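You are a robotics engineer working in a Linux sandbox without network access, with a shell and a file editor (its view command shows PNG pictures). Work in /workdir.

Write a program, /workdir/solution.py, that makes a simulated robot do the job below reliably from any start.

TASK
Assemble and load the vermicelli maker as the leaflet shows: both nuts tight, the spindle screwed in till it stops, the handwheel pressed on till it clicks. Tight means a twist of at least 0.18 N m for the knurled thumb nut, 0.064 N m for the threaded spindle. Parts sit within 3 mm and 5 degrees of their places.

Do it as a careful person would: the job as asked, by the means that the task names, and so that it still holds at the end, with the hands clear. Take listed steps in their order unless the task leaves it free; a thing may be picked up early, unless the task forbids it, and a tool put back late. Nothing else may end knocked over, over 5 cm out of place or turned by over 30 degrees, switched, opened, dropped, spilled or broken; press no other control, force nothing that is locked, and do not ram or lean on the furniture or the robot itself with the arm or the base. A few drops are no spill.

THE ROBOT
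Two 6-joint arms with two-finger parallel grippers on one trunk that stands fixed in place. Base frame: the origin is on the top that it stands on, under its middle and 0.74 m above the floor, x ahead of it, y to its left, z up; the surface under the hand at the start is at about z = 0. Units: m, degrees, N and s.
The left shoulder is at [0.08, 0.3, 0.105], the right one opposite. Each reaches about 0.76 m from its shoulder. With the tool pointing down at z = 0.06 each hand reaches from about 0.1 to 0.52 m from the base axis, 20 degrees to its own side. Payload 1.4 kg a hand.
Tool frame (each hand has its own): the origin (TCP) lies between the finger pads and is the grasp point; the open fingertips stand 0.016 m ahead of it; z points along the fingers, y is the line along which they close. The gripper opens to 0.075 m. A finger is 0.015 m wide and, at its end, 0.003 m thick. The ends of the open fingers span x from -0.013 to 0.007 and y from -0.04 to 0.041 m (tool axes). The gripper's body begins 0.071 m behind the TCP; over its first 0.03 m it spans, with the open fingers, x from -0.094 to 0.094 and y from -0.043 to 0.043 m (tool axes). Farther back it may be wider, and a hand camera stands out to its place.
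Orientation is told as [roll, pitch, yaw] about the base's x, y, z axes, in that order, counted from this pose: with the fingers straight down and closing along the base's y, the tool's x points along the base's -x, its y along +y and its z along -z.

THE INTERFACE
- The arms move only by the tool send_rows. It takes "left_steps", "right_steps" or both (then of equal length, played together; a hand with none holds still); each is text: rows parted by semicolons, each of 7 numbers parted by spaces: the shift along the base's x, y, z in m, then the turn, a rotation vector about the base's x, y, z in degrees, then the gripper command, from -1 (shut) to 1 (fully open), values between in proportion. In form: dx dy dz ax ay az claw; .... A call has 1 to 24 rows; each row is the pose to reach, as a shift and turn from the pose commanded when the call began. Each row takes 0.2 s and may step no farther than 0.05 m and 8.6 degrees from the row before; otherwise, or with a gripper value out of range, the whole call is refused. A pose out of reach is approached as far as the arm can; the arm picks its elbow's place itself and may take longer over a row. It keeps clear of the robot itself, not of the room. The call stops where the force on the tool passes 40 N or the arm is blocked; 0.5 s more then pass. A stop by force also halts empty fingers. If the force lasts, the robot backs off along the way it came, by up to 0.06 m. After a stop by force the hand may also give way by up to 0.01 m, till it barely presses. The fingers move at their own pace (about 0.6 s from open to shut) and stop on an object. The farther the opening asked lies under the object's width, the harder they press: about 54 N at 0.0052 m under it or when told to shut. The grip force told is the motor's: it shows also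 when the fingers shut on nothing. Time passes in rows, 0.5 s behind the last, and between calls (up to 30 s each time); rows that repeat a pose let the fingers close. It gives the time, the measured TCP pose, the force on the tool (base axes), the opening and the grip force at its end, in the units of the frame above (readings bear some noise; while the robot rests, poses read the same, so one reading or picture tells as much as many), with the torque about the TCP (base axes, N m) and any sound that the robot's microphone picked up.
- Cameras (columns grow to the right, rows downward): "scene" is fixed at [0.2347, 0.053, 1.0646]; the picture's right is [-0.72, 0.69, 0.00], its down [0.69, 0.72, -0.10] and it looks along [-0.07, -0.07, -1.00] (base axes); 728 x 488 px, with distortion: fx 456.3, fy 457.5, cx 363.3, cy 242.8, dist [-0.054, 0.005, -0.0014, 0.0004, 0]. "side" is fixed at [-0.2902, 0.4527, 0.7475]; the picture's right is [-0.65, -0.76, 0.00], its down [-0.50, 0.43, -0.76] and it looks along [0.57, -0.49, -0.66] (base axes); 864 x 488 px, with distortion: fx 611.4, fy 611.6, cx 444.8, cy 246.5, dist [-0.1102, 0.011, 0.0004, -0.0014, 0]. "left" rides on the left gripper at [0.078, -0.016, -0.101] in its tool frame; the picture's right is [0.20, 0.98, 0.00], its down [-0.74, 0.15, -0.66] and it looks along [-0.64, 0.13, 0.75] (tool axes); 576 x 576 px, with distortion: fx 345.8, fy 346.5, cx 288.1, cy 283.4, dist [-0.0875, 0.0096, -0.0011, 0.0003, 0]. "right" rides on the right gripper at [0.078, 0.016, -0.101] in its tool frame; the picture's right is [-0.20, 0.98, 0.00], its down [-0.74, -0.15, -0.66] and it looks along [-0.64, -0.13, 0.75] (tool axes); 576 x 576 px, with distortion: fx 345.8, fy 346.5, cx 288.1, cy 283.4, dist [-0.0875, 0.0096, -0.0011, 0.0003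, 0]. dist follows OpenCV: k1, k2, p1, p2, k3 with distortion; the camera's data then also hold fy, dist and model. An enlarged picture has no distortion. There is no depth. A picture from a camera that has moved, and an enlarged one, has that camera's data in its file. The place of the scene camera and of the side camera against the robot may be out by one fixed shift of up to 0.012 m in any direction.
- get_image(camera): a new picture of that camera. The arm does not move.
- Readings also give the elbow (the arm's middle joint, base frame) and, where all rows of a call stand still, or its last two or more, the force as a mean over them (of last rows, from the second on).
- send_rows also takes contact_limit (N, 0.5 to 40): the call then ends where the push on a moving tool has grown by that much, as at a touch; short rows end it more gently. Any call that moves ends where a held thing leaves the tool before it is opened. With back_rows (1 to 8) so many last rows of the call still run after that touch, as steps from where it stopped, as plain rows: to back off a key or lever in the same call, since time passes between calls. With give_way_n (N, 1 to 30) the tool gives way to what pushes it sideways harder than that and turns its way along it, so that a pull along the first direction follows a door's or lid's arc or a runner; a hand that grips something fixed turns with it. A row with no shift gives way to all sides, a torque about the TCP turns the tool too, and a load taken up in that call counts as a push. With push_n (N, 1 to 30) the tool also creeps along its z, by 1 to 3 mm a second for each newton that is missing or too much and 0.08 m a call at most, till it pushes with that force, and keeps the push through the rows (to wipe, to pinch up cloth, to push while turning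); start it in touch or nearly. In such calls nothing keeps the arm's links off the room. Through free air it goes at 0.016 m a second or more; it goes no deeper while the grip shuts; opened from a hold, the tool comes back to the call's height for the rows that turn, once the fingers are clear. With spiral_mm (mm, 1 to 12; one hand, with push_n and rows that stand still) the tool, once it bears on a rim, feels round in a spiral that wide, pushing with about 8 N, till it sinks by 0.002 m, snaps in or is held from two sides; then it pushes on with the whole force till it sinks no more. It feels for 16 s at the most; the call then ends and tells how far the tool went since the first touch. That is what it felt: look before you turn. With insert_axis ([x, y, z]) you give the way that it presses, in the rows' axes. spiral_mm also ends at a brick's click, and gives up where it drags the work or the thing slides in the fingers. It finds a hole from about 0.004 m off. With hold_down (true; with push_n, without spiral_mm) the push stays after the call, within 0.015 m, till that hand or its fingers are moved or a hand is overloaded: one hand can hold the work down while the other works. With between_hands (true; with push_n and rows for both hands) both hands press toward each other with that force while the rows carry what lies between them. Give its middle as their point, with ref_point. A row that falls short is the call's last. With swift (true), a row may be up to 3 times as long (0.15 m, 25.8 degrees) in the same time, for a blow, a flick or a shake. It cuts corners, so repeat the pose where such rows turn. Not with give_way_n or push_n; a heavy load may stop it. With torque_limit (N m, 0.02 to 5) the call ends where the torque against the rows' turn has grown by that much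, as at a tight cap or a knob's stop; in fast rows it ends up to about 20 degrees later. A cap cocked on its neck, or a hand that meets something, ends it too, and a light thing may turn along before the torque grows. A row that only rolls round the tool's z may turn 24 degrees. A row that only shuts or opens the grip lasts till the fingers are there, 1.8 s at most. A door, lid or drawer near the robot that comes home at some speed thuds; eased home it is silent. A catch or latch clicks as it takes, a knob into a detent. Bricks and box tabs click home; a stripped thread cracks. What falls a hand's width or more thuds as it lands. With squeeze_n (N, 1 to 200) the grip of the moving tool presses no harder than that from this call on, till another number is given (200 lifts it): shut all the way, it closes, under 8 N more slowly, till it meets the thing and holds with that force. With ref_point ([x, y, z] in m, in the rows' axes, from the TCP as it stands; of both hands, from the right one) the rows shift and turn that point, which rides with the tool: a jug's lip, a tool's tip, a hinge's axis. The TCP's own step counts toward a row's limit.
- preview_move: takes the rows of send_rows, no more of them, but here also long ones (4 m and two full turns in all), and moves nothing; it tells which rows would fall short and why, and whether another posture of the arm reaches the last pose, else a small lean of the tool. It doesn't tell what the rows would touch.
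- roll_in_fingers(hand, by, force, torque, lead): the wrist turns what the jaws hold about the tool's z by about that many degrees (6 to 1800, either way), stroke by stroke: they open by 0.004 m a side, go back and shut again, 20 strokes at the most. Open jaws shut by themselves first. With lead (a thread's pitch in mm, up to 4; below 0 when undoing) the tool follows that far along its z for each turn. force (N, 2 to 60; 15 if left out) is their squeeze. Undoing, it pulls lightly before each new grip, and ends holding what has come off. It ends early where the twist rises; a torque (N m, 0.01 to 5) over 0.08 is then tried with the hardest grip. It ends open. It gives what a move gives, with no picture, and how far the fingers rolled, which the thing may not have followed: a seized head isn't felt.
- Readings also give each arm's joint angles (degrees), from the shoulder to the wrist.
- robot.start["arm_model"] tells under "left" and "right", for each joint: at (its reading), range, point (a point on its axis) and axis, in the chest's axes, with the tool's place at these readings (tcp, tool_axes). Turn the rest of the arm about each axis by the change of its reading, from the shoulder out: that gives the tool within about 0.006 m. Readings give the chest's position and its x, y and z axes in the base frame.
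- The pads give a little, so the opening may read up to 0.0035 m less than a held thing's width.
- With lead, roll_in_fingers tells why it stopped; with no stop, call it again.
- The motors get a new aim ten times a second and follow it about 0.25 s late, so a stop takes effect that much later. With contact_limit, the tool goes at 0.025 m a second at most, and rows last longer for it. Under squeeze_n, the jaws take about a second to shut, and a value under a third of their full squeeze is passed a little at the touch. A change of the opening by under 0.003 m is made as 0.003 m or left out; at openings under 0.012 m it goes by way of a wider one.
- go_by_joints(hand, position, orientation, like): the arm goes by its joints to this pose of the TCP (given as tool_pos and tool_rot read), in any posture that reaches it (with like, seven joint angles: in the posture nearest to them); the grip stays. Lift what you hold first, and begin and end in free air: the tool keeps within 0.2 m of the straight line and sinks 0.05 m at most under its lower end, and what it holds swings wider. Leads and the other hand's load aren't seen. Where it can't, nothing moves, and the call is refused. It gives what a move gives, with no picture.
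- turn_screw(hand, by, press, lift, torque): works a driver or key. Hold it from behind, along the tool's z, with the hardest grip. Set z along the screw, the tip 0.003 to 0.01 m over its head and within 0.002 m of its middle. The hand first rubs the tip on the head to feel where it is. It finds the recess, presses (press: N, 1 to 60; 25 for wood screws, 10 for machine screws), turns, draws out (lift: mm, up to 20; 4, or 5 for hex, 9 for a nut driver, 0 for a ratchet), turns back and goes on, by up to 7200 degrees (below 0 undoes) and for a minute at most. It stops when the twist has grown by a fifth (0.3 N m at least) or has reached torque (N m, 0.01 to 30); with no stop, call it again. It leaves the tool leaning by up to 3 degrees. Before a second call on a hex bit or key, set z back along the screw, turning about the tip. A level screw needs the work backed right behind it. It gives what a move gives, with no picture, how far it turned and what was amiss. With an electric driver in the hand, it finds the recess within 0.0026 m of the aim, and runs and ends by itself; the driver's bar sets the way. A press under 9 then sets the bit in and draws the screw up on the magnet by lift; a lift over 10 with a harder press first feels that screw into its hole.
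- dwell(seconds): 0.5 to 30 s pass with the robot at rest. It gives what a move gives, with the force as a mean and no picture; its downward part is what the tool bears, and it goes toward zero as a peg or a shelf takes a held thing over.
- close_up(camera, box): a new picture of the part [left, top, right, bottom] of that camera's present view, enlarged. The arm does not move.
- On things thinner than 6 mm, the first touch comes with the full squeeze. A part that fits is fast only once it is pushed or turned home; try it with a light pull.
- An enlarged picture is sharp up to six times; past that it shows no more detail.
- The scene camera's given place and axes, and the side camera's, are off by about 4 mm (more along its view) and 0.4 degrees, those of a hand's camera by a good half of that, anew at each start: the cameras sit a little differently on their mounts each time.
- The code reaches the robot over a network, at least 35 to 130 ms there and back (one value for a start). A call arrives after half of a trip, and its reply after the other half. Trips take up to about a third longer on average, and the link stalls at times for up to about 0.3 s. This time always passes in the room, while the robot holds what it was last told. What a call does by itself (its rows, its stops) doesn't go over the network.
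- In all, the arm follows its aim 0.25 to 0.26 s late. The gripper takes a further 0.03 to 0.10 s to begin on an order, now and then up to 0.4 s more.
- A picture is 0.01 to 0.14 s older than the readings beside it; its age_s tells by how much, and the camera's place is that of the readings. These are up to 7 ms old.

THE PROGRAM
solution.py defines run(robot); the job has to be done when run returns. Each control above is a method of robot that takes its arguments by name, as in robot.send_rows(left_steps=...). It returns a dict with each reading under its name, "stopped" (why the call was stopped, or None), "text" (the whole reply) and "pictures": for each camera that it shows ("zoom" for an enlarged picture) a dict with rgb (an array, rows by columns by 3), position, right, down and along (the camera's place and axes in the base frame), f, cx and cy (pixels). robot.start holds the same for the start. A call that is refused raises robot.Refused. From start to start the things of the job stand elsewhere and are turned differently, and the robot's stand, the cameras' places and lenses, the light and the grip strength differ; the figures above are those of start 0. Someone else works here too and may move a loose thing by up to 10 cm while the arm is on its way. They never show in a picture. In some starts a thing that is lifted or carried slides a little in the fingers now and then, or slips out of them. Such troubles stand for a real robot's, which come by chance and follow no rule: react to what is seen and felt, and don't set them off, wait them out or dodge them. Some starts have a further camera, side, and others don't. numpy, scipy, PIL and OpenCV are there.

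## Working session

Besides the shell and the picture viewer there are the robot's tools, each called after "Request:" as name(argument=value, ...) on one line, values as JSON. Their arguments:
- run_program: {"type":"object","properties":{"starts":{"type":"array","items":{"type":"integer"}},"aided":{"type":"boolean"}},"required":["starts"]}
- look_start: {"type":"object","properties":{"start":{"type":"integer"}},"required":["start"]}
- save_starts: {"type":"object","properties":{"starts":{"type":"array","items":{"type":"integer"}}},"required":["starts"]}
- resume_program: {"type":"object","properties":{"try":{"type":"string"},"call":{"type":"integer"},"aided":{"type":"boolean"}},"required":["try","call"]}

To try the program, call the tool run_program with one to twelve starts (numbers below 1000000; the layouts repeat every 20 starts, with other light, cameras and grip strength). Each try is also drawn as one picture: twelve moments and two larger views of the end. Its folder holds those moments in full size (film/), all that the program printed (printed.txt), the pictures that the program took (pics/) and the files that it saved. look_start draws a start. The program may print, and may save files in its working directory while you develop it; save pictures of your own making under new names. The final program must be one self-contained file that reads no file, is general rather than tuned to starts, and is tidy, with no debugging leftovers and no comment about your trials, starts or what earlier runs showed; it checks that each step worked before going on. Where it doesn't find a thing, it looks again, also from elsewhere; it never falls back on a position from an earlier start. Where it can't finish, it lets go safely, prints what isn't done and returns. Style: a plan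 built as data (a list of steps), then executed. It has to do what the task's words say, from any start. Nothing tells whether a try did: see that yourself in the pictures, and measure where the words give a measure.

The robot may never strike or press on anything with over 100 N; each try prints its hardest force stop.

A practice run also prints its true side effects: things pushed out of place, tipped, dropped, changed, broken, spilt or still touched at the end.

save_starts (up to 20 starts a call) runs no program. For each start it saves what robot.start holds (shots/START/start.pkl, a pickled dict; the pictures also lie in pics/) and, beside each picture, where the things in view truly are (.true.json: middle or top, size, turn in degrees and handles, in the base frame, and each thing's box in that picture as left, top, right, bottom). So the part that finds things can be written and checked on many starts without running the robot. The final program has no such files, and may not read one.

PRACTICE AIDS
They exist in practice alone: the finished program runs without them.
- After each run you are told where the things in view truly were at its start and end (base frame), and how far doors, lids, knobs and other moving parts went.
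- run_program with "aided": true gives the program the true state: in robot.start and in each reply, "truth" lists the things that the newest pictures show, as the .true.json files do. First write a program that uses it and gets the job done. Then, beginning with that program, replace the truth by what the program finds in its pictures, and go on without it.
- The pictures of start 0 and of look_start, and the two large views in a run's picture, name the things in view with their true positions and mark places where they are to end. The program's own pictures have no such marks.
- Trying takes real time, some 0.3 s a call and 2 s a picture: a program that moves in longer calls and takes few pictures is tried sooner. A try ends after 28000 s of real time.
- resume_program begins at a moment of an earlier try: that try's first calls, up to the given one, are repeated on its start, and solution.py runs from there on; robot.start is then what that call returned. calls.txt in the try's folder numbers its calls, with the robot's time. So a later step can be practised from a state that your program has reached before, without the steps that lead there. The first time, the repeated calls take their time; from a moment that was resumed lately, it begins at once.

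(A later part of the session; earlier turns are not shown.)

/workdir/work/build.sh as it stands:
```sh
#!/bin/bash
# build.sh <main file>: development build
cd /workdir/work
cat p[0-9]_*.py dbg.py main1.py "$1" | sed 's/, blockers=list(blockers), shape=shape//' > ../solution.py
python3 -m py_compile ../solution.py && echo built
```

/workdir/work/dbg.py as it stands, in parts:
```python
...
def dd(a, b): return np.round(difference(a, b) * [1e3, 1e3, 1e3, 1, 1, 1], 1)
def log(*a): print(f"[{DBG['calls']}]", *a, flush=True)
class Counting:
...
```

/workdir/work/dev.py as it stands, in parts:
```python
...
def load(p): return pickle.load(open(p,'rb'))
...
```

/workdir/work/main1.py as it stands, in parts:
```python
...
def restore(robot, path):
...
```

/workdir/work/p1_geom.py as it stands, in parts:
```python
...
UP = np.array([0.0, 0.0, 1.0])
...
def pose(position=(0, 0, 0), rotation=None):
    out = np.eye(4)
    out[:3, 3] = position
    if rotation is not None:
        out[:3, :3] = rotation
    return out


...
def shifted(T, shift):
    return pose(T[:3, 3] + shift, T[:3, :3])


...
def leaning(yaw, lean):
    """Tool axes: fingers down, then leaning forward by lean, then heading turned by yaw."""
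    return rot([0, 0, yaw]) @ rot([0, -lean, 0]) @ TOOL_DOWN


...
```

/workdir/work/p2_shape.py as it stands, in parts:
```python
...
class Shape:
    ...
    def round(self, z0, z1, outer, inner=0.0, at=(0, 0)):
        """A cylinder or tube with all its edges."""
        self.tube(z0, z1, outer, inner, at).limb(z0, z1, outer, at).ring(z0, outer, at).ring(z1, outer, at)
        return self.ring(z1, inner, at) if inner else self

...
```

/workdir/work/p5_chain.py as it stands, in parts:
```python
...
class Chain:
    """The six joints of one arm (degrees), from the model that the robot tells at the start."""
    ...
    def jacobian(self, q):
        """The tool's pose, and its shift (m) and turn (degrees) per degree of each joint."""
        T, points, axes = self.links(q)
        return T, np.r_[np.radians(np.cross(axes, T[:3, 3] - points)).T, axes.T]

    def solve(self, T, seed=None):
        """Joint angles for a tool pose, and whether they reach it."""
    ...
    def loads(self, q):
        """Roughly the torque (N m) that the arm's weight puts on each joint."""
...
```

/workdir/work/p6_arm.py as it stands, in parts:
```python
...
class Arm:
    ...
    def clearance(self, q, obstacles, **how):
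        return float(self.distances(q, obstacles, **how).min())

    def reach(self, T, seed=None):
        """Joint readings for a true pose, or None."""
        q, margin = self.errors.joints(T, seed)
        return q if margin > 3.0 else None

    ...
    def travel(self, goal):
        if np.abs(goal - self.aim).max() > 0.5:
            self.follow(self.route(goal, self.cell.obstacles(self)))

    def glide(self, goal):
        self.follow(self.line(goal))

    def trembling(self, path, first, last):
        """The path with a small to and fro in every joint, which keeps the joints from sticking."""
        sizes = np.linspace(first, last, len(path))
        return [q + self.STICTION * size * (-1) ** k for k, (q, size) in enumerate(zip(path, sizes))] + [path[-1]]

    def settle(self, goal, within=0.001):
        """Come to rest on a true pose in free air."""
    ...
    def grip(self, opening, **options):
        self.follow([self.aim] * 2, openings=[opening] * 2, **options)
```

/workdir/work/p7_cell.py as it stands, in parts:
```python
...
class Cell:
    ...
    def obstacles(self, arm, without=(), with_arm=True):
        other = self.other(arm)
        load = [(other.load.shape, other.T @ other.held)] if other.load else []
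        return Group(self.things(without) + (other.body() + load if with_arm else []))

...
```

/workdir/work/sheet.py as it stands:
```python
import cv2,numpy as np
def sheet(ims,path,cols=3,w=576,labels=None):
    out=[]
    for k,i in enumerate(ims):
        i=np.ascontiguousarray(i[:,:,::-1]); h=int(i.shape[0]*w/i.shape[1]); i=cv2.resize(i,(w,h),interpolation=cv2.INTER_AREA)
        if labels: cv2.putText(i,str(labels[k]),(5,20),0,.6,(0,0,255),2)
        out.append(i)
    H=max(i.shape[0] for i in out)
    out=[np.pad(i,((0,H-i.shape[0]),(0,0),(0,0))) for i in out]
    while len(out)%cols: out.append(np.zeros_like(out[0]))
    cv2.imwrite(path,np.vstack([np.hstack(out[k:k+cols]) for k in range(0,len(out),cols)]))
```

```bash
cd /workdir/work; python3 - <<'E'
from dev import *
for st in (6,13,2):
    D=load(f'../runs/005_start{st}/log.pkl')
    for h in ('right','left'):
        ch=Chain(D['start'],h); L=[l for l in D['LOG'] if l['hand']==h]; X=[];Y=[];G=[]
        for l in L:
            q=ch.solve(l['T'])[0]; c=ch.solve(l['cmd'])[0]; T,J=ch.jacobian(q); J=J.copy(); J[:3]*=180/np.pi
            w=np.r_[l['r'][h+'_ft_force'],l['r'][h+'_moment']]; X.append(np.radians(q-c)); Y.append(J.T@w); G.append(ch.loads(q))
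        X=np.array(X);Y=np.array(Y);G=np.array(G); ok=np.abs(X).max(1)<.04; X,Y,G=X[ok],Y[ok],G[ok]; out=[]
        for j in range(6):
            A=np.c_[X[:,j],np.ones(len(X)),G[:,j]]; k=np.linalg.lstsq(A,Y[:,j],rcond=None)[0]; out.append(f'{k[0]:.1f} {k[1]:.2f} {k[2]:.2f} ({np.std(Y[:,j]-A@k):.2f}/{np.std(Y[:,j]):.2f})')
        print(st,h,len(X),' | '.join(out))
E
```

```text
6 right 221 13.6 -0.00 0.00 (0.18/0.18) | -8.3 -0.10 0.04 (0.19/0.20) | 39.2 0.24 -0.03 (0.35/0.40) | -0.6 0.50 -0.72 (0.24/0.24) | -1.1 -0.02 -0.18 (0.11/0.11) | 3.8 -0.00 -13.75 (0.04/0.05)
6 left 28 22.0 -0.01 0.00 (0.21/0.24) | -21.5 -0.05 0.01 (0.26/0.34) | 59.7 -1.04 0.16 (0.48/0.79) | -37.3 0.65 -1.14 (0.40/0.55) | -5.3 -0.01 -0.03 (0.11/0.12) | 5.1 -0.01 -71.42 (0.05/0.07)
13 right 221 11.4 -0.04 0.00 (0.19/0.19) | 1.3 -0.40 0.07 (0.30/0.30) | 56.9 1.40 -0.26 (0.47/0.55) | 10.6 0.64 -0.77 (0.36/0.37) | 2.7 -0.02 -0.41 (0.09/0.09) | 3.6 -0.01 0.80 (0.04/0.05)
13 left 28 20.7 0.06 0.00 (0.16/0.19) | -21.3 0.16 -0.00 (0.19/0.30) | 57.6 4.97 -0.88 (0.39/0.74) | -44.4 0.57 -0.92 (0.42/0.56) | -4.6 -0.02 0.31 (0.09/0.09) | 6.7 -0.01 12.23 (0.06/0.08)
2 right 221 22.1 -0.03 0.00 (0.16/0.18) | -6.6 -0.12 0.03 (0.21/0.21) | 49.7 -0.41 0.07 (0.32/0.41) | -1.8 0.49 -0.64 (0.26/0.26) | -0.1 -0.02 -0.58 (0.10/0.10) | 4.7 -0.01 9.37 (0.04/0.05)
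2 left 28 30.8 0.01 0.00 (0.28/0.33) | -15.0 -0.07 0.01 (0.40/0.45) | 33.8 1.00 -0.19 (0.73/0.85) | -38.8 -0.10 0.03 (0.64/0.72) | -7.7 -0.02 -0.27 (0.11/0.13) | 4.9 -0.00 80.32 (0.07/0.08)
```

```bash
cd /workdir/work; cat > m_c.py <<'E'
@quiet
def run(robot):
    robot=Counting(robot); cell=restore(robot,'/workdir/runs/010_start6/before_die.pkl'); out=[]; K=np.array([80,80,80,10,10,10.])
    arm=cell.arms[0]; arm.grip(0.0,squeeze_n=200)
    for p,yaw,lean in (([.385,.13,.008],-30,25),([.385,.13,.008],30,30),([.26,.19,.008],-60,5)):
        R=leaning(yaw,lean); T=pose(np.array(p)-R@[0,0,.016],R); q=arm.reach(T); log(arm.clearance(q,cell.obstacles(arm)))
        arm.travel(arm.reach(shifted(T,.03*UP))); arm.settle(shifted(T,.008*UP),.0005)
        for F in ((0,0,-3),(0,0,-6),(0,0,-12),(3,0,-12),(0,3,-12),(-3,0,-12),(0,-3,-12),(0,0,-20),(0,0,-6)):
            J=arm.chain.jacobian(q)[1].copy(); J[:3]*=180/np.pi; tip=R@[0,0,.016]
            c=q+np.degrees(J.T@np.r_[F,np.cross(tip,F)]/K); way=list(np.linspace(arm.aim,c,6)[1:])
            arm.run(arm.trembling(way+[c]*10,1.5,.5)+[c]*2); r=arm.reading
            w=np.r_[r['left_ft_force'],r['left_moment']]; out.append((arm.q,c,w)); log(F,w,dd(arm.T,T))
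        arm.glide(shifted(T,.03*UP))
    X=np.array([np.radians(q-c) for q,c,w in out]); Y=[]
    for q,c,w in out: J=arm.chain.jacobian(q)[1].copy(); J[:3]*=180/np.pi; Y.append(J.T@w)
    Y=np.array(Y)
    for j in range(6): k=np.polyfit(X[:,j],Y[:,j],1); log(j,k,np.std(Y[:,j]-np.polyval(k,X[:,j])).round(2),np.std(Y[:,j]).round(2))
E
./build.sh m_c.py
```

```text
built
```

Request:
resume_program(try="010_start6", call=44, aided=true)

```text
start 6: the program ran to its end; ended at 216 s after 42 calls; force stops 0; side effects: none; picture: runs/013_start6/film.png
truly, at the start (base frame, m): brass noodle die middle [0.2, 0.122, 0.017], turned 10.0 degrees; press barrel middle [0.184, 0.263, 0.042], turned 37.0 degrees; roll of rice dough middle [0.308, 0.266, 0.037], turned 167.0 degrees; press piston middle [0.327, 0.156, 0.02], turned -119.0 degrees; press crossbar middle [0.379, -0.255, 0.024], turned 94.0 degrees; knurled thumb nut middle [0.176, -0.295, 0.016], turned -74.0 degrees; knurled thumb nut middle [0.231, -0.398, 0.009], turned 3.0 degrees; threaded spindle middle [0.27, -0.35, 0.055], turned -90.0 degrees; press handwheel middle [0.287, -0.214, 0.021], turned 4.0 degrees; pink napkin middle [0.333, 0.398, 0.019], its own corners [[0.314, 0.342, 0.001], [0.227, 0.374, 0.017], [0.283, 0.443, 0.001], [0.459, 0.348, 0.006]], 26% lying open; spindle board middle [0.275, -0.275, 0.019], turned -90.0 degrees; barrel board middle [0.275, 0.165, 0.004], turned -90.0 degrees; vermicelli maker leaflet middle [0.521, -0.126, 0.133], turned -89.0 degrees; yellow t-shirt middle [0.341, -0.517, 0.032], its own corners (two of the hem, then the upper outer ends) [[0.239, -0.544, 0.002], [0.328, -0.559, 0.001], [0.414, -0.589, 0.003], [0.303, -0.424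, 0.001]], the middle of its top edge [0.437, -0.483, 0.009], 23% lying open; vermicelli maker stand middle [0.21, -0.055, 0.082], turned -90.0 degrees
truly, at the end (base frame, m): brass noodle die middle [0.201, 0.122, 0.017], turned 10.0 degrees; press barrel middle [0.185, 0.263, 0.042], turned 37.0 degrees; roll of rice dough middle [0.309, 0.266, 0.037], turned 167.0 degrees; press piston middle [0.328, 0.156, 0.02], turned -119.0 degrees; press crossbar middle [0.379, -0.255, 0.024], turned 94.0 degrees; knurled thumb nut middle [0.176, -0.295, 0.016], turned -74.0 degrees; knurled thumb nut middle [0.231, -0.398, 0.009], turned 3.0 degrees; threaded spindle middle [0.27, -0.35, 0.055], turned -90.0 degrees; press handwheel middle [0.287, -0.214, 0.021], turned 4.0 degrees; barrel board middle [0.276, 0.165, 0.004], turned -90.0 degrees; pink napkin middle [0.333, 0.398, 0.019], its own corners [[0.314, 0.342, 0.001], [0.227, 0.374, 0.017], [0.283, 0.443, 0.001], [0.459, 0.348, 0.006]], 26% lying open; vermicelli maker stand middle [0.21, -0.055, 0.082], turned -90.0 degrees; spindle board middle [0.275, -0.275, 0.019], turned -90.0 degrees; yellow t-shirt middle [0.341, -0.517, 0.032], its own corners (two of the hem, then the upper outer ends) [[0.239, -0.544, 0.002], [0.328, -0.559, 0.001], [0.414, -0.589, 0.003], [0.303, -0.424, 0.001]], the middle of its top edge [0.437, -0.483, 0.009], 23% lying open; vermicelli maker leaflet middle [0.521, -0.126, 0.133], turned -89.0 degrees
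```

```bash
cd /workdir; cat runs/013_start6/log.txt | cut -c1-220
```

```text
[46] 0.0038442572277907813
[51] (0, 0, -3) [-2.7   0.4   4.2  -0.03 -0.01 -0.01] [-1.2  0.4  3.2  0.1  0.1  0. ]
[52] (0, 0, -6) [ 0.1   0.    8.2   0.01  0.05 -0.03] [-1.6  0.1  2.9  0.1  0.1 -0.1]
[53] (0, 0, -12) [-0.2   0.8  12.2  -0.03 -0.01 -0.01] [-2.5  0.5  2.   0.3  0.2  0.1]
[54] (3, 0, -12) [-2.9   0.   12.2   0.01  0.06  0.02] [-0.7  2.   2.1  0.4  0.   0.3]
[55] (0, 3, -12) [ 0.   -1.8  13.2  -0.05 -0.02 -0.03] [-1.9  3.3  1.6  0.7  0.4  0.2]
[56] (-3, 0, -12) [ 1.8   0.   13.8  -0.04 -0.07 -0.04] [-4.6  0.3  1.3  0.2  0.7  0.1]
[57] (0, -3, -12) [-2.    3.9  13.4   0.02  0.02  0.  ] [-2.4 -1.2  2.1 -0.3  0.3 -0.1]
[58] (0, 0, -20) [-1.1  -0.2  20.7  -0.02 -0.04 -0.01] [-4.1  1.8  0.5  0.5  0.7  0. ]
[59] (0, 0, -6) [-0.8   1.    7.1   0.01  0.05  0.01] [-1.4  0.2  2.6  0.   0.1  0.3]
[60] 0.0034643984671233943
[63] (0, 0, -3) [ 0.7   0.    5.1   0.02  0.05 -0.02] [-1.  -0.4  4.   0.2  0.1 -0.2]
[64] (0, 0, -6) [-1.5   1.2   6.7  -0.03 -0.01  0.  ] [-1.4 -0.5  3.5  0.   0.  -0.1]
[65] (0, 0, -12) [ 0.1   0.7  13.7   0.02  0.   -0.06] [-2.  -0.4  2.6  0.1  0.4 -0. ]
[66] (3, 0, -12) [-2.8   0.6  12.3   0.03  0.    0.01] [-0.9  0.1  2.9  0.1 -0.  -0. ]
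[67] (0, 3, -12) [-0.1  -2.9  13.9   0.    0.03 -0.01] [-2.1  1.9  2.6  0.6  0.3  0.1]
[68] (-3, 0, -12) [ 0.4   0.   13.8  -0.04 -0.11  0.02] [-4.1 -0.4  2.   0.3  0.6 -0.4]
[69] (0, -3, -12) [-2.2   4.8  13.2   0.02 -0.04 -0.03] [-2.5 -2.5  2.5 -0.4  0.4 -0.4]
[70] (0, 0, -20) [-1.1   0.6  20.4   0.02 -0.07 -0.02] [-3.4 -0.4  1.7  0.1  0.7 -0.1]
[71] (0, 0, -6) [-1.9  -0.1   8.3  -0.02  0.04 -0.01] [-1.  -0.5  3.7  0.1 -0.   0.1]
[72] 0.005544440854087078
[77] (0, 0, -3) [-0.8   0.2   3.7  -0.01  0.01  0.03] [ 0.7 -1.4  1.8 -0.3 -0.3  0.1]
[78] (0, 0, -6) [-1.1   1.3   4.9   0.02  0.    0.03] [ 0.6 -1.6  1.6 -0.2 -0.2  0.1]
[79] (0, 0, -12) [ 0.5  -1.   12.6   0.04  0.04  0.  ] [ 0.4 -1.6  1.3 -0.2 -0.1  0.2]
[80] (3, 0, -12) [-3.7   0.8  11.9   0.03  0.08  0.03] [ 1.9 -0.7  1.1  0.  -0.4  0.1]
[81] (0, 3, -12) [-1.7  -3.9  12.1   0.02 -0.05  0.03] [ 0.9  0.5  1.1  0.4 -0.3  0. ]
[82] (-3, 0, -12) [ 2.3  -1.7  12.8   0.09 -0.03  0.  ] [-0.9 -1.   1.   0.1  0.3 -0.1]
[83] (0, -3, -12) [-1.7   2.1  11.6   0.14  0.   -0.02] [ 0.5 -2.6  1.1 -0.3 -0.1 -0.1]
[84] (0, 0, -20) [-1.   -0.6  18.9   0.03  0.02  0.01] [ 0.5 -0.8  0.9  0.1 -0.1  0.1]
[85] (0, 0, -6) [-0.9   0.8   6.4   0.03 -0.04 -0.03] [ 1.  -1.   1.6 -0.1 -0.2  0.1]
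[86] 0 [82.5036 -0.1657] 0.2 0.43
[86] 1 [77.5182  0.086 ] 0.25 1.61
[86] 2 [83.9944  0.6462] 0.37 1.43
[86] 3 [10.8326  0.1308] 0.2 0.59
[86] 4 [ 9.5335 -0.0365] 0.11 0.33
[86] 5 [12.1188 -0.0341] 0.05 0.09
```

```bash
cd /workdir/work; ls -la; wc -l *.py; cat build.sh
```

```text
total 32400
drwxr-xr-x 2 agent agent    4096 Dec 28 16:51 .
drwxr-xr-x 8 agent agent    4096 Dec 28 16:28 ..
-rw-r--r-- 1 agent agent  742241 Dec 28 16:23 a.png
-rw-r--r-- 1 agent agent   22215 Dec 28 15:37 all.txt
-rw-r--r-- 1 agent agent 3192907 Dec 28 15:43 b.png
-rwxr-xr-x 1 agent agent     227 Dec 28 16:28 build.sh
-rw-r--r-- 1 agent agent 2845994 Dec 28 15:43 c.png
-rw-r--r-- 1 agent agent  163407 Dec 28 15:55 cal.pkl
-rw-r--r-- 1 agent agent 4111174 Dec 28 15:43 d.png
-rw-r--r-- 1 agent agent    1637 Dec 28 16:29 dbg.py
-rw-r--r-- 1 agent agent    2257 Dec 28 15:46 dev.py
-rw-r--r-- 1 agent agent 4468971 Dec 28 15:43 e.png
-rw-r--r-- 1 agent agent    1692 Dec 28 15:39 kin.py
-rw-r--r-- 1 agent agent 2274926 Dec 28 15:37 m0.png
-rw-r--r-- 1 agent agent 2261344 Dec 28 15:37 m12.png
-rw-r--r-- 1 agent agent 2264184 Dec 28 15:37 m16.png
-rw-r--r-- 1 agent agent 2187528 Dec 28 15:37 m4.png
-rw-r--r-- 1 agent agent 2398244 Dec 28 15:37 m8.png
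-rw-r--r-- 1 agent agent     488 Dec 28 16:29 m_a.py
-rw-r--r-- 1 agent agent    1038 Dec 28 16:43 m_b.py
-rw-r--r-- 1 agent agent    1315 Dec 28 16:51 m_c.py
-rw-r--r-- 1 agent agent    1586 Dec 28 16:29 main1.py
-rw-r--r-- 1 agent agent    3368 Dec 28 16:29 mock.py
-rw-r--r-- 1 agent agent     796 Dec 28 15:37 mont.py
-rw-r--r-- 1 agent agent    2833 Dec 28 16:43 p1_geom.py
-rw-r--r-- 1 agent agent    7719 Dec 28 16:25 p2_shape.py
-rw-r--r-- 1 agent agent    4808 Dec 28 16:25 p3_parts.py
-rw-r--r-- 1 agent agent    8759 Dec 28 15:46 p4_view.py
-rw-r--r-- 1 agent agent    5064 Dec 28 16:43 p5_chain.py
-rw-r--r-- 1 agent agent   10751 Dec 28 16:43 p6_arm.py
-rw-r--r-- 1 agent agent    5193 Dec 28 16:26 p7_cell.py
-rw-r--r-- 1 agent agent    3773 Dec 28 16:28 p8_find.py
-rw-r--r-- 1 agent agent   14124 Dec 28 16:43 p9_job.py
-rw-r--r-- 1 agent agent    1969 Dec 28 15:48 probe2.py
-rw-r--r-- 1 agent agent    2696 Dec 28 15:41 probe_lib.py
-rw-r--r-- 1 agent agent     584 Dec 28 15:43 sheet.py
-rw-r--r-- 1 agent agent    1489 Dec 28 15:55 t_cal.py
-rw-r--r-- 1 agent agent     881 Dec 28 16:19 t_clear.py
-rw-r--r-- 1 agent agent    1422 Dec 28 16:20 t_err.py
-rw-r--r-- 1 agent agent    1453 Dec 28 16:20 t_f.py
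-rw-r--r-- 1 agent agent     346 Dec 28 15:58 t_g3.py
-rw-r--r-- 1 agent agent     518 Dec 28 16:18 t_g4.py
-rw-r--r-- 1 agent agent     531 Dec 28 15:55 t_grip.py
-rw-r--r-- 1 agent agent     892 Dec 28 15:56 t_grip2.py
-rw-r--r-- 1 agent agent    2682 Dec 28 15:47 t_parts.py
-rw-r--r-- 1 agent agent     271 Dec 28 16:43 t_self.py
-rw-r--r-- 1 agent agent     865 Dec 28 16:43 t_self2.py
-rw-r--r-- 1 agent agent    1329 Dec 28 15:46 t_stand.py
-rw-r--r-- 1 agent agent 3123416 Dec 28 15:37 z1.png
-rw-r--r-- 1 agent agent 2892448 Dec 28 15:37 z2.png
   27 dbg.py
   43 dev.py
   37 kin.py
   11 m_a.py
   19 m_b.py
   17 m_c.py
   21 main1.py
   46 mock.py
   14 mont.py
  106 p1_geom.py
  174 p2_shape.py
  108 p3_parts.py
  168 p4_view.py
  107 p5_chain.py
  207 p6_arm.py
  107 p7_cell.py
   63 p8_find.py
  280 p9_job.py
   29 probe2.py
   51 probe_lib.py
   11 sheet.py
   25 t_cal.py
   18 t_clear.py
   23 t_err.py
   23 t_f.py
    8 t_g3.py
    9 t_g4.py
    6 t_grip.py
   12 t_grip2.py
   38 t_parts.py
    8 t_self.py
   14 t_self2.py
   26 t_stand.py
 1856 total
#!/bin/bash
# build.sh <main file>: development build
cd /workdir/work
cat p[0-9]_*.py dbg.py main1.py "$1" | sed 's/, blockers=list(blockers), shape=shape//' > ../solution.py
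python3 -m py_compile ../solution.py && echo built
```

```bash
cd /workdir/work; cat p1_geom.py p2_shape.py p3_parts.py
```

```text
import functools
import itertools
from dataclasses import dataclass

import cv2
import numpy as np
from scipy.optimize import least_squares
from scipy.spatial import ConvexHull
from scipy.spatial.transform import Rotation

UP = np.array([0.0, 0.0, 1.0])
TOOL_DOWN = np.diag([-1.0, 1.0, -1.0])


# ---------------------------------------------------------------- poses

def unit(v):
    v = np.asarray(v, float)
    return v / max(np.linalg.norm(v), 1e-12)


def rot(vector):
    """Rotation matrix of a rotation vector in degrees."""
    return cv2.Rodrigues(np.radians(np.asarray(vector, float)))[0]


def rotvec(matrix):
    return Rotation.from_matrix(matrix[:3, :3]).as_rotvec(degrees=True)


def pose(position=(0, 0, 0), rotation=None):
    out = np.eye(4)
    out[:3, 3] = position
    if rotation is not None:
        out[:3, :3] = rotation
    return out


def inv(T):
    return pose(-T[:3, :3].T @ T[:3, 3], T[:3, :3].T)


def apply(T, points):
    return np.asarray(points, float) @ T[:3, :3].T + T[:3, 3]


def shifted(T, shift):
    return pose(T[:3, 3] + shift, T[:3, :3])


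def turned(T, vector, about=None):
    """T turned by a rotation vector (degrees, outer axes) about a point, by default its own origin."""
    about = T[:3, 3] if about is None else np.asarray(about, float)
    R = rot(vector)
    return pose(about + R @ (T[:3, 3] - about), R @ T[:3, :3])


def swing(a, b):
    """The shortest rotation vector (degrees) that takes direction a to direction b."""
    axis = np.cross(a, b)
    return unit(axis) * np.degrees(np.arctan2(np.linalg.norm(axis), np.dot(a, b)))


def angle(a, b):
    return np.degrees(np.arctan2(np.linalg.norm(np.cross(a, b)), np.dot(a, b)))


def upright(position, axis=UP):
    return pose(position, rot(swing(UP, unit(axis))))


def leaning(yaw, lean):
    """Tool axes: fingers down, then leaning forward by lean, then heading turned by yaw."""
    return rot([0, 0, yaw]) @ rot([0, -lean, 0]) @ TOOL_DOWN


def wrap(degrees, period=360.0):
    return (degrees + period / 2) % period - period / 2


def difference(a, b):
    """Shift (m) and turn (degrees) that lead from pose b to pose a."""
    return np.r_[a[:3, 3] - b[:3, 3], np.degrees(cv2.Rodrigues(a[:3, :3] @ b[:3, :3].T)[0].ravel())]


def between(a, b, share):
    step = difference(b, a) * share
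    return turned(shifted(a, step[:3]), step[3:])


def tilt(T):
    return angle(T[:3, 2], UP)


def heading(direction):
    return np.degrees(np.arctan2(direction[1], direction[0]))


def levelled(T, position):
    """T at another position, with its z axis swung upright."""
    return pose(position, rot(swing(T[:3, 2], UP)) @ T[:3, :3])


def from_segment(points, a, b):
    share = np.clip((points - a) @ (b - a) / np.dot(b - a, b - a), 0, 1)
    return np.linalg.norm(points - a - np.outer(share, b - a), axis=1)


# ---------------------------------------------------------------- shapes

FAR = 0.04


class Shape:
    """A thing as solids (which hide and collide) and the edges that a camera sees of it. Built in mm."""

    def __init__(self):
        self.tubes, self.hulls = [], []
        self.rings, self.limbs, self.lines, self.hoops = [], [], [], []
        self.low, self.high = np.full(3, np.inf), np.full(3, -np.inf)

    def cover(self, points):
        self.low = np.minimum(self.low, np.min(points, axis=0) / 1000)
        self.high = np.maximum(self.high, np.max(points, axis=0) / 1000)
        return self

    def ring(self, z, r, at=(0, 0)):
        self.rings.append(np.array([*at, z, r]) / 1000)
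        return self

    def limb(self, z0, z1, r, at=(0, 0)):
        self.limbs.append(np.array([*at, z0, z1, r]) / 1000)
        return self

    def line(self, a, b):
        self.lines.append(np.array([a, b]) / 1000)
        return self

    def hoop(self, z, radius, thickness):
        self.hoops.append(np.array([z, radius, thickness]) / 1000)
        return self.tube(z - 0.7 * thickness, z + 0.7 * thickness, radius + 0.7 * thickness, radius - 0.7 * thickness)

    def tube(self, z0, z1, outer, inner=0.0, at=(0, 0)):
        self.tubes.append(np.array([*at, z0, z1, outer, inner]) / 1000)
        return self.cover([(at[0] - outer, at[1] - outer, z0), (at[0] + outer, at[1] + outer, z1)])

    def round(self, z0, z1, outer, inner=0.0, at=(0, 0)):
        """A cylinder or tube with all its edges."""
        self.tube(z0, z1, outer, inner, at).limb(z0, z1, outer, at).ring(z0, outer, at).ring(z1, outer, at)
        return self.ring(z1, inner, at) if inner else self

    def hull(self, corners):
        self.hulls.append(np.unique(ConvexHull(np.array(corners) / 1000).equations.round(7), axis=0))
        return self.cover(corners)

    def block(self, low, high, edges=True):
        corners = box_corners(low, high)
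        for a, b in itertools.combinations(corners, 2):
            if edges and np.count_nonzero(a != b) == 1:
                self.line(a, b)
        return self.hull(corners)

    def edges(self, eye, step):
        """Points along the edges and outlines as seen from eye, and their directions (own frame)."""
        points, ways = [], []

        def straight(a, b):
            n = int(np.clip(np.linalg.norm(b - a) / step, 2, 60))
            points.append(a + np.outer((np.arange(n) + 0.5) / n, b - a))
            ways.append(np.tile(unit(b - a), (n, 1)))

        def circle(r):
            n = int(np.clip(2 * np.pi * r / step, 12, 96))
            t = np.arange(n) * 2 * np.pi / n
            return np.c_[np.cos(t), np.sin(t), 0 * t], np.c_[-np.sin(t), np.cos(t), 0 * t]

        for x, y, z, r in self.rings:
            out, along = circle(r)
            points.append([x, y, z] + r * out)
            ways.append(along)
        for x, y, z0, z1, r in self.limbs:
            distance = np.hypot(eye[0] - x, eye[1] - y)
            if distance > 1.15 * r:
                for side in (-1, 1):
                    t = np.arctan2(eye[1] - y, eye[0] - x) + side * np.arccos(r / distance)
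                    foot = np.array([x + r * np.cos(t), y + r * np.sin(t), z0])
                    straight(foot, foot + (z1 - z0) * UP)
        for z, radius, r in self.hoops:
            out, along = circle(radius)
            core = z * UP + radius * out
            a, b = np.sum((eye - core) * out, axis=1), eye[2] - z
            for side in (-1, 1):
                t = np.arctan2(b, a) + side * np.arccos(np.clip(r / np.hypot(a, b), 0, 1))
                points.append(core + r * (np.cos(t)[:, None] * out + np.sin(t)[:, None] * UP))
                ways.append(along)
        for a, b in self.lines:
            straight(a, b)
        return np.vstack(points), np.vstack(ways)

    def hides(self, points, eye, grow):
        """Which points the solids, grown by so much, hide from eye (own frame)."""
        ray = eye - points
        hidden = np.zeros(len(points), bool)
        dz = np.where(np.abs(ray[:, 2]) < 1e-9, 1e-9, ray[:, 2])
        for x, y, z0, z1, outer, inner in self.tubes:
            ta, tb = (z0 - grow - points[:, 2]) / dz, (z1 + grow - points[:, 2]) / dz
            t0, t1 = np.maximum(np.minimum(ta, tb), 0), np.minimum(np.maximum(ta, tb), 1)
            p, d = points[:, :2] - (x, y), ray[:, :2]
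            nearest = np.clip(-np.sum(p * d, axis=1) / (np.sum(d * d, axis=1) + 1e-12), t0, t1)
            r0, r1, least = (np.linalg.norm(p + t[:, None] * d, axis=1) for t in (t0, t1, nearest))
            hidden |= (t0 < t1) & (least < outer + grow) & (np.maximum(r0, r1) > (inner - grow if inner else -1))
        for planes in self.hulls:
            height = points @ planes[:, :3].T + planes[:, 3] - grow
            rate = ray @ planes[:, :3].T
            t = -height / np.where(np.abs(rate) < 1e-12, 1e-12, rate)
            t0 = np.where(rate <= -1e-12, t, 0).max(axis=1, initial=0)
            t1 = np.where(rate > -1e-12, t, 1).min(axis=1, initial=1)
            hidden |= t0 < t1
        return hidden

    def distance(self, points):
        """How far each point is from the solids (own frame; below zero inside, FAR at the most)."""
        result = np.full(len(points), FAR)
        near = np.all((points > self.low - FAR) & (points < self.high + FAR), axis=1)
        if not near.any():
            return result
        points, best = points[near], result[near]
        for x, y, z0, z1, outer, inner in self.tubes:
            r = np.hypot(points[:, 0] - x, points[:, 1] - y)
            dr = np.maximum(r - outer, inner - r if inner else -1.0)
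            dz = np.maximum(z0 - points[:, 2], points[:, 2] - z1)
            best = np.minimum(best, np.hypot(np.maximum(dr, 0), np.maximum(dz, 0)) + np.minimum(np.maximum(dr, dz), 0))
        for planes in self.hulls:
            best = np.minimum(best, (points @ planes[:, :3].T + planes[:, 3]).max(axis=1))
        result[near] = best
        return result


class Group:
    """Several placed shapes that act as one."""

    def __init__(self, members):
        self.members = [(shape, T, inv(T)) for shape, T in members]

    def edges(self, eye, step):
        found = [(*shape.edges(apply(back, eye), step), T) for shape, T, back in self.members]
        return np.vstack([apply(T, p) for p, _, T in found]), np.vstack([w @ T[:3, :3].T for _, w, T in found])

    def hides(self, points, eye, grow):
        hidden = np.zeros(len(points), bool)
        for shape, _, back in self.members:
            hidden |= shape.hides(apply(back, points), apply(back, eye), grow)
        return hidden

    def distance(self, points):
        best = np.full(len(points), FAR)
        for shape, _, back in self.members:
            best = np.minimum(best, shape.distance(apply(back, points)))
        return best


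def box_corners(low, high):
    return np.array(list(itertools.product(*zip(low, high))), float)


def corners_of(shape, T):
    return apply(T, box_corners(shape.low, shape.high))


def skin(pieces, spacing):
    """Points (m) spread over the faces of convex pieces (mm)."""
    points = []
    for corners in pieces:
        corners = np.array(corners, float)
        for a, b, c in corners[ConvexHull(corners).simplices]:
            n = int(max(np.linalg.norm(b - a), np.linalg.norm(c - a), np.linalg.norm(c - b)) / spacing) + 1
            i, j = np.array([(i, j) for i in range(n + 1) for j in range(n + 1 - i)]).T / n
            points.append(a + np.outer(i, b - a) + np.outer(j, c - a))
    points = np.vstack([np.array(corners, float) for corners in pieces] + points)
    return points[np.unique(np.rint(points / spacing), axis=0, return_index=True)[1]] / 1000


# ---------------------------------------------------------------- the gripper

FINGER = ([(5, 16, 3), (-7, 16, 3), (8, -14, 9), (-31, -14, 9)],
          [(8, -14, 9), (-31, -14, 9), (11, -54, 25), (11, -64, 25), (-57, -36, 19), (-57, -64, 25)],
          [(-57, -36, 19), (-57, -64, 25), (-75, -46, 23), (-94, -51, 25), (-94, -64, 25)])
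PAD = np.array([-0.0015, 0.0, 0.009])
FULL_OPENING = 0.075


def hand_pieces(gap, mirror):
    """Fingers (x, z and thickness at each corner), body, wrist and camera as convex pieces (mm, tool frame)."""
    fingers = [[(x, side * (gap / 2 + k * thick), z) for x, z, thick in piece for k in (0, 1)]
               for side in (-1, 1) for piece in FINGER]
    motor = [(-44 + 31 * np.cos(t), 31 * np.sin(t), z) for t in np.arange(8) * np.pi / 4 for z in (-84, -200)]
    stalk = [(x, mirror * y + dy, z + dz) for x, y, z in ((-16, 4, -114), (80, 16, -110)) for dy in (-5, 5) for dz in (-5, 5)]
    return fingers + [box_corners((-92, -43, -84), (6, 43, -62)), box_corners((-92, -16, -106), (-70, 16, -84)), motor,
                      stalk, box_corners((72, mirror * 18 - 14, -126), (100, mirror * 18 + 14, -96))]


@functools.lru_cache(None)
def hand_shape(gap, mirror, with_camera):
    shape = Shape()
    for piece in hand_pieces(gap, mirror)[:None if with_camera else -2]:
        shape.hull(piece)
    return shape


@functools.lru_cache(None)
def hand_skin(gap, mirror, spacing):
    return skin(hand_pieces(gap, mirror), spacing)


def fingertip_edges():
    """The outline of the open fingers as their own camera sees it."""
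    shape = Shape()
    for side in (-1, 1):
        inner = [(7.0, 37.5, 16.3), (-5.6, 37.5, 16.0), (-29.7, 37.9, -14)]
        outer = [(7.0, 39.7, 16.3), (7.0, 45.0, -12), (9.0, 51.7, -33)]
        for a, b in [inner[:2], inner[1:], outer[:2], outer[1:]]:
            shape.line(np.multiply(a, (1, side, 1)), np.multiply(b, (1, side, 1)))
    return shape


# ---------------------------------------------------------------- the things of the job (mm, origin under the middle)

POST = 58


def stand_shape():
    shape = Shape().block((-59.4, -84.4, 0), (59.4, 84.4, 12.5)).tube(40, 50, 35.9, 20.8).tube(50, 56, 35.9, 29)
    for z, r in ((56, 35.9), (56, 29), (50, 29), (50, 20.8), (40, 20.8), (40, 35.9)):
        shape.ring(z, r)
    for side in (-1, 1):
        at = (0, side * POST)
        shape.tube(12, 141, 7, at=at).limb(50, 141, 7, at).ring(141, 7, at)
        shape.tube(141, 162, 4, at=at).limb(141, 162, 4, at).ring(163, 3, at)
        shape.block((-13, min(side * 33, side * 72), 40), (13, max(side * 33, side * 72), 50), edges=False)
    return shape


SHAPES = {
    "stand": stand_shape(),
    "die": Shape().tube(0, 18, 28.5, 25.5).tube(0, 4, 28.2).limb(2, 18, 28.5)
                  .ring(18, 28.5).ring(18, 25.5).ring(4, 25.5).ring(0, 27.5),
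    "barrel": Shape().round(0, 68, 25, 22.3).ring(0, 22.3),
    "dough": Shape().tube(3, 55, 21).tube(0, 58, 19).limb(3, 55, 21).ring(58, 19).ring(0, 19).ring(55, 21).ring(3, 21),
    "piston": Shape().round(0, 9, 21.5).round(9, 23, 7.5),
    "crossbar": Shape().block((-14, -75, 0), (14, 75, 10)).round(10, 16, 12.5, 6.5)
                       .ring(10, 4.8, (0, POST)).ring(10, 4.8, (0, -POST)),
    "nut": Shape().round(5, 16, 14, 4.2).round(0, 5, 7.5),
    "spindle": Shape().tube(0, 64, 5.9).limb(0, 64, 5.9).ring(0, 5.9).tube(64, 80, 12.5).limb(64, 80, 13).ring(64, 13)
                      .ring(80, 12.5).tube(80, 91, 4.9).limb(80, 91, 4.9).ring(80, 4.9).tube(91, 94, 3).ring(94, 3),
    "handwheel": Shape().hoop(5, 37, 4.75).tube(0, 26, 11.1).limb(10, 26, 11.1).ring(26, 10.9),
    "holder": Shape().round(0, 30, 17.8, 6.6),
    "board": Shape().block((-130, -112.5, 0), (130, 112.5, 8)),
}


@dataclass
class Grip:
    """How a part may be held: the lowest fingertip corner stands floor above its foot (m, degrees, N)."""
    floor: float
    width: float
    leans: tuple
    squeeze: float = 200.0
    sideways: tuple = (0.0,)
    spins: tuple = tuple(range(-180, 180, 15))

    def tool(self, spin, lean, sideways):
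        """The tool's pose in the part's frame."""
        R = leaning(spin, lean)
        position = R[:, 1] * sideways - R @ PAD
        position[2] = self.floor - min((R @ [x, 0, 0.016])[2] for x in (0.005, -0.007))
        return pose(position, R)


GRIPS = {
    "die": Grip(0.008, 0.003, (0, 5, 10), sideways=(-0.027, 0.027)),
    "barrel": Grip(0.044, 0.050, (10, 15, 20, 25)),
    "dough": Grip(0.038, 0.042, (10, 20, 30, 40), squeeze=4.0),
    "piston": Grip(0.011, 0.015, (10, 15, 20, 25, 30)),
    "crossbar": Grip(0.002, 0.028, (15, 20, 25, 30, 35), spins=(-90, 90)),
    "nut": Grip(0.0035, 0.028, (20, 25, 30, 35)),
    "spindle": Grip(0.0645, 0.026, (30, 35, 40)),
    "handwheel": Grip(0.011, 0.022, (25, 30, 35)),
}
```

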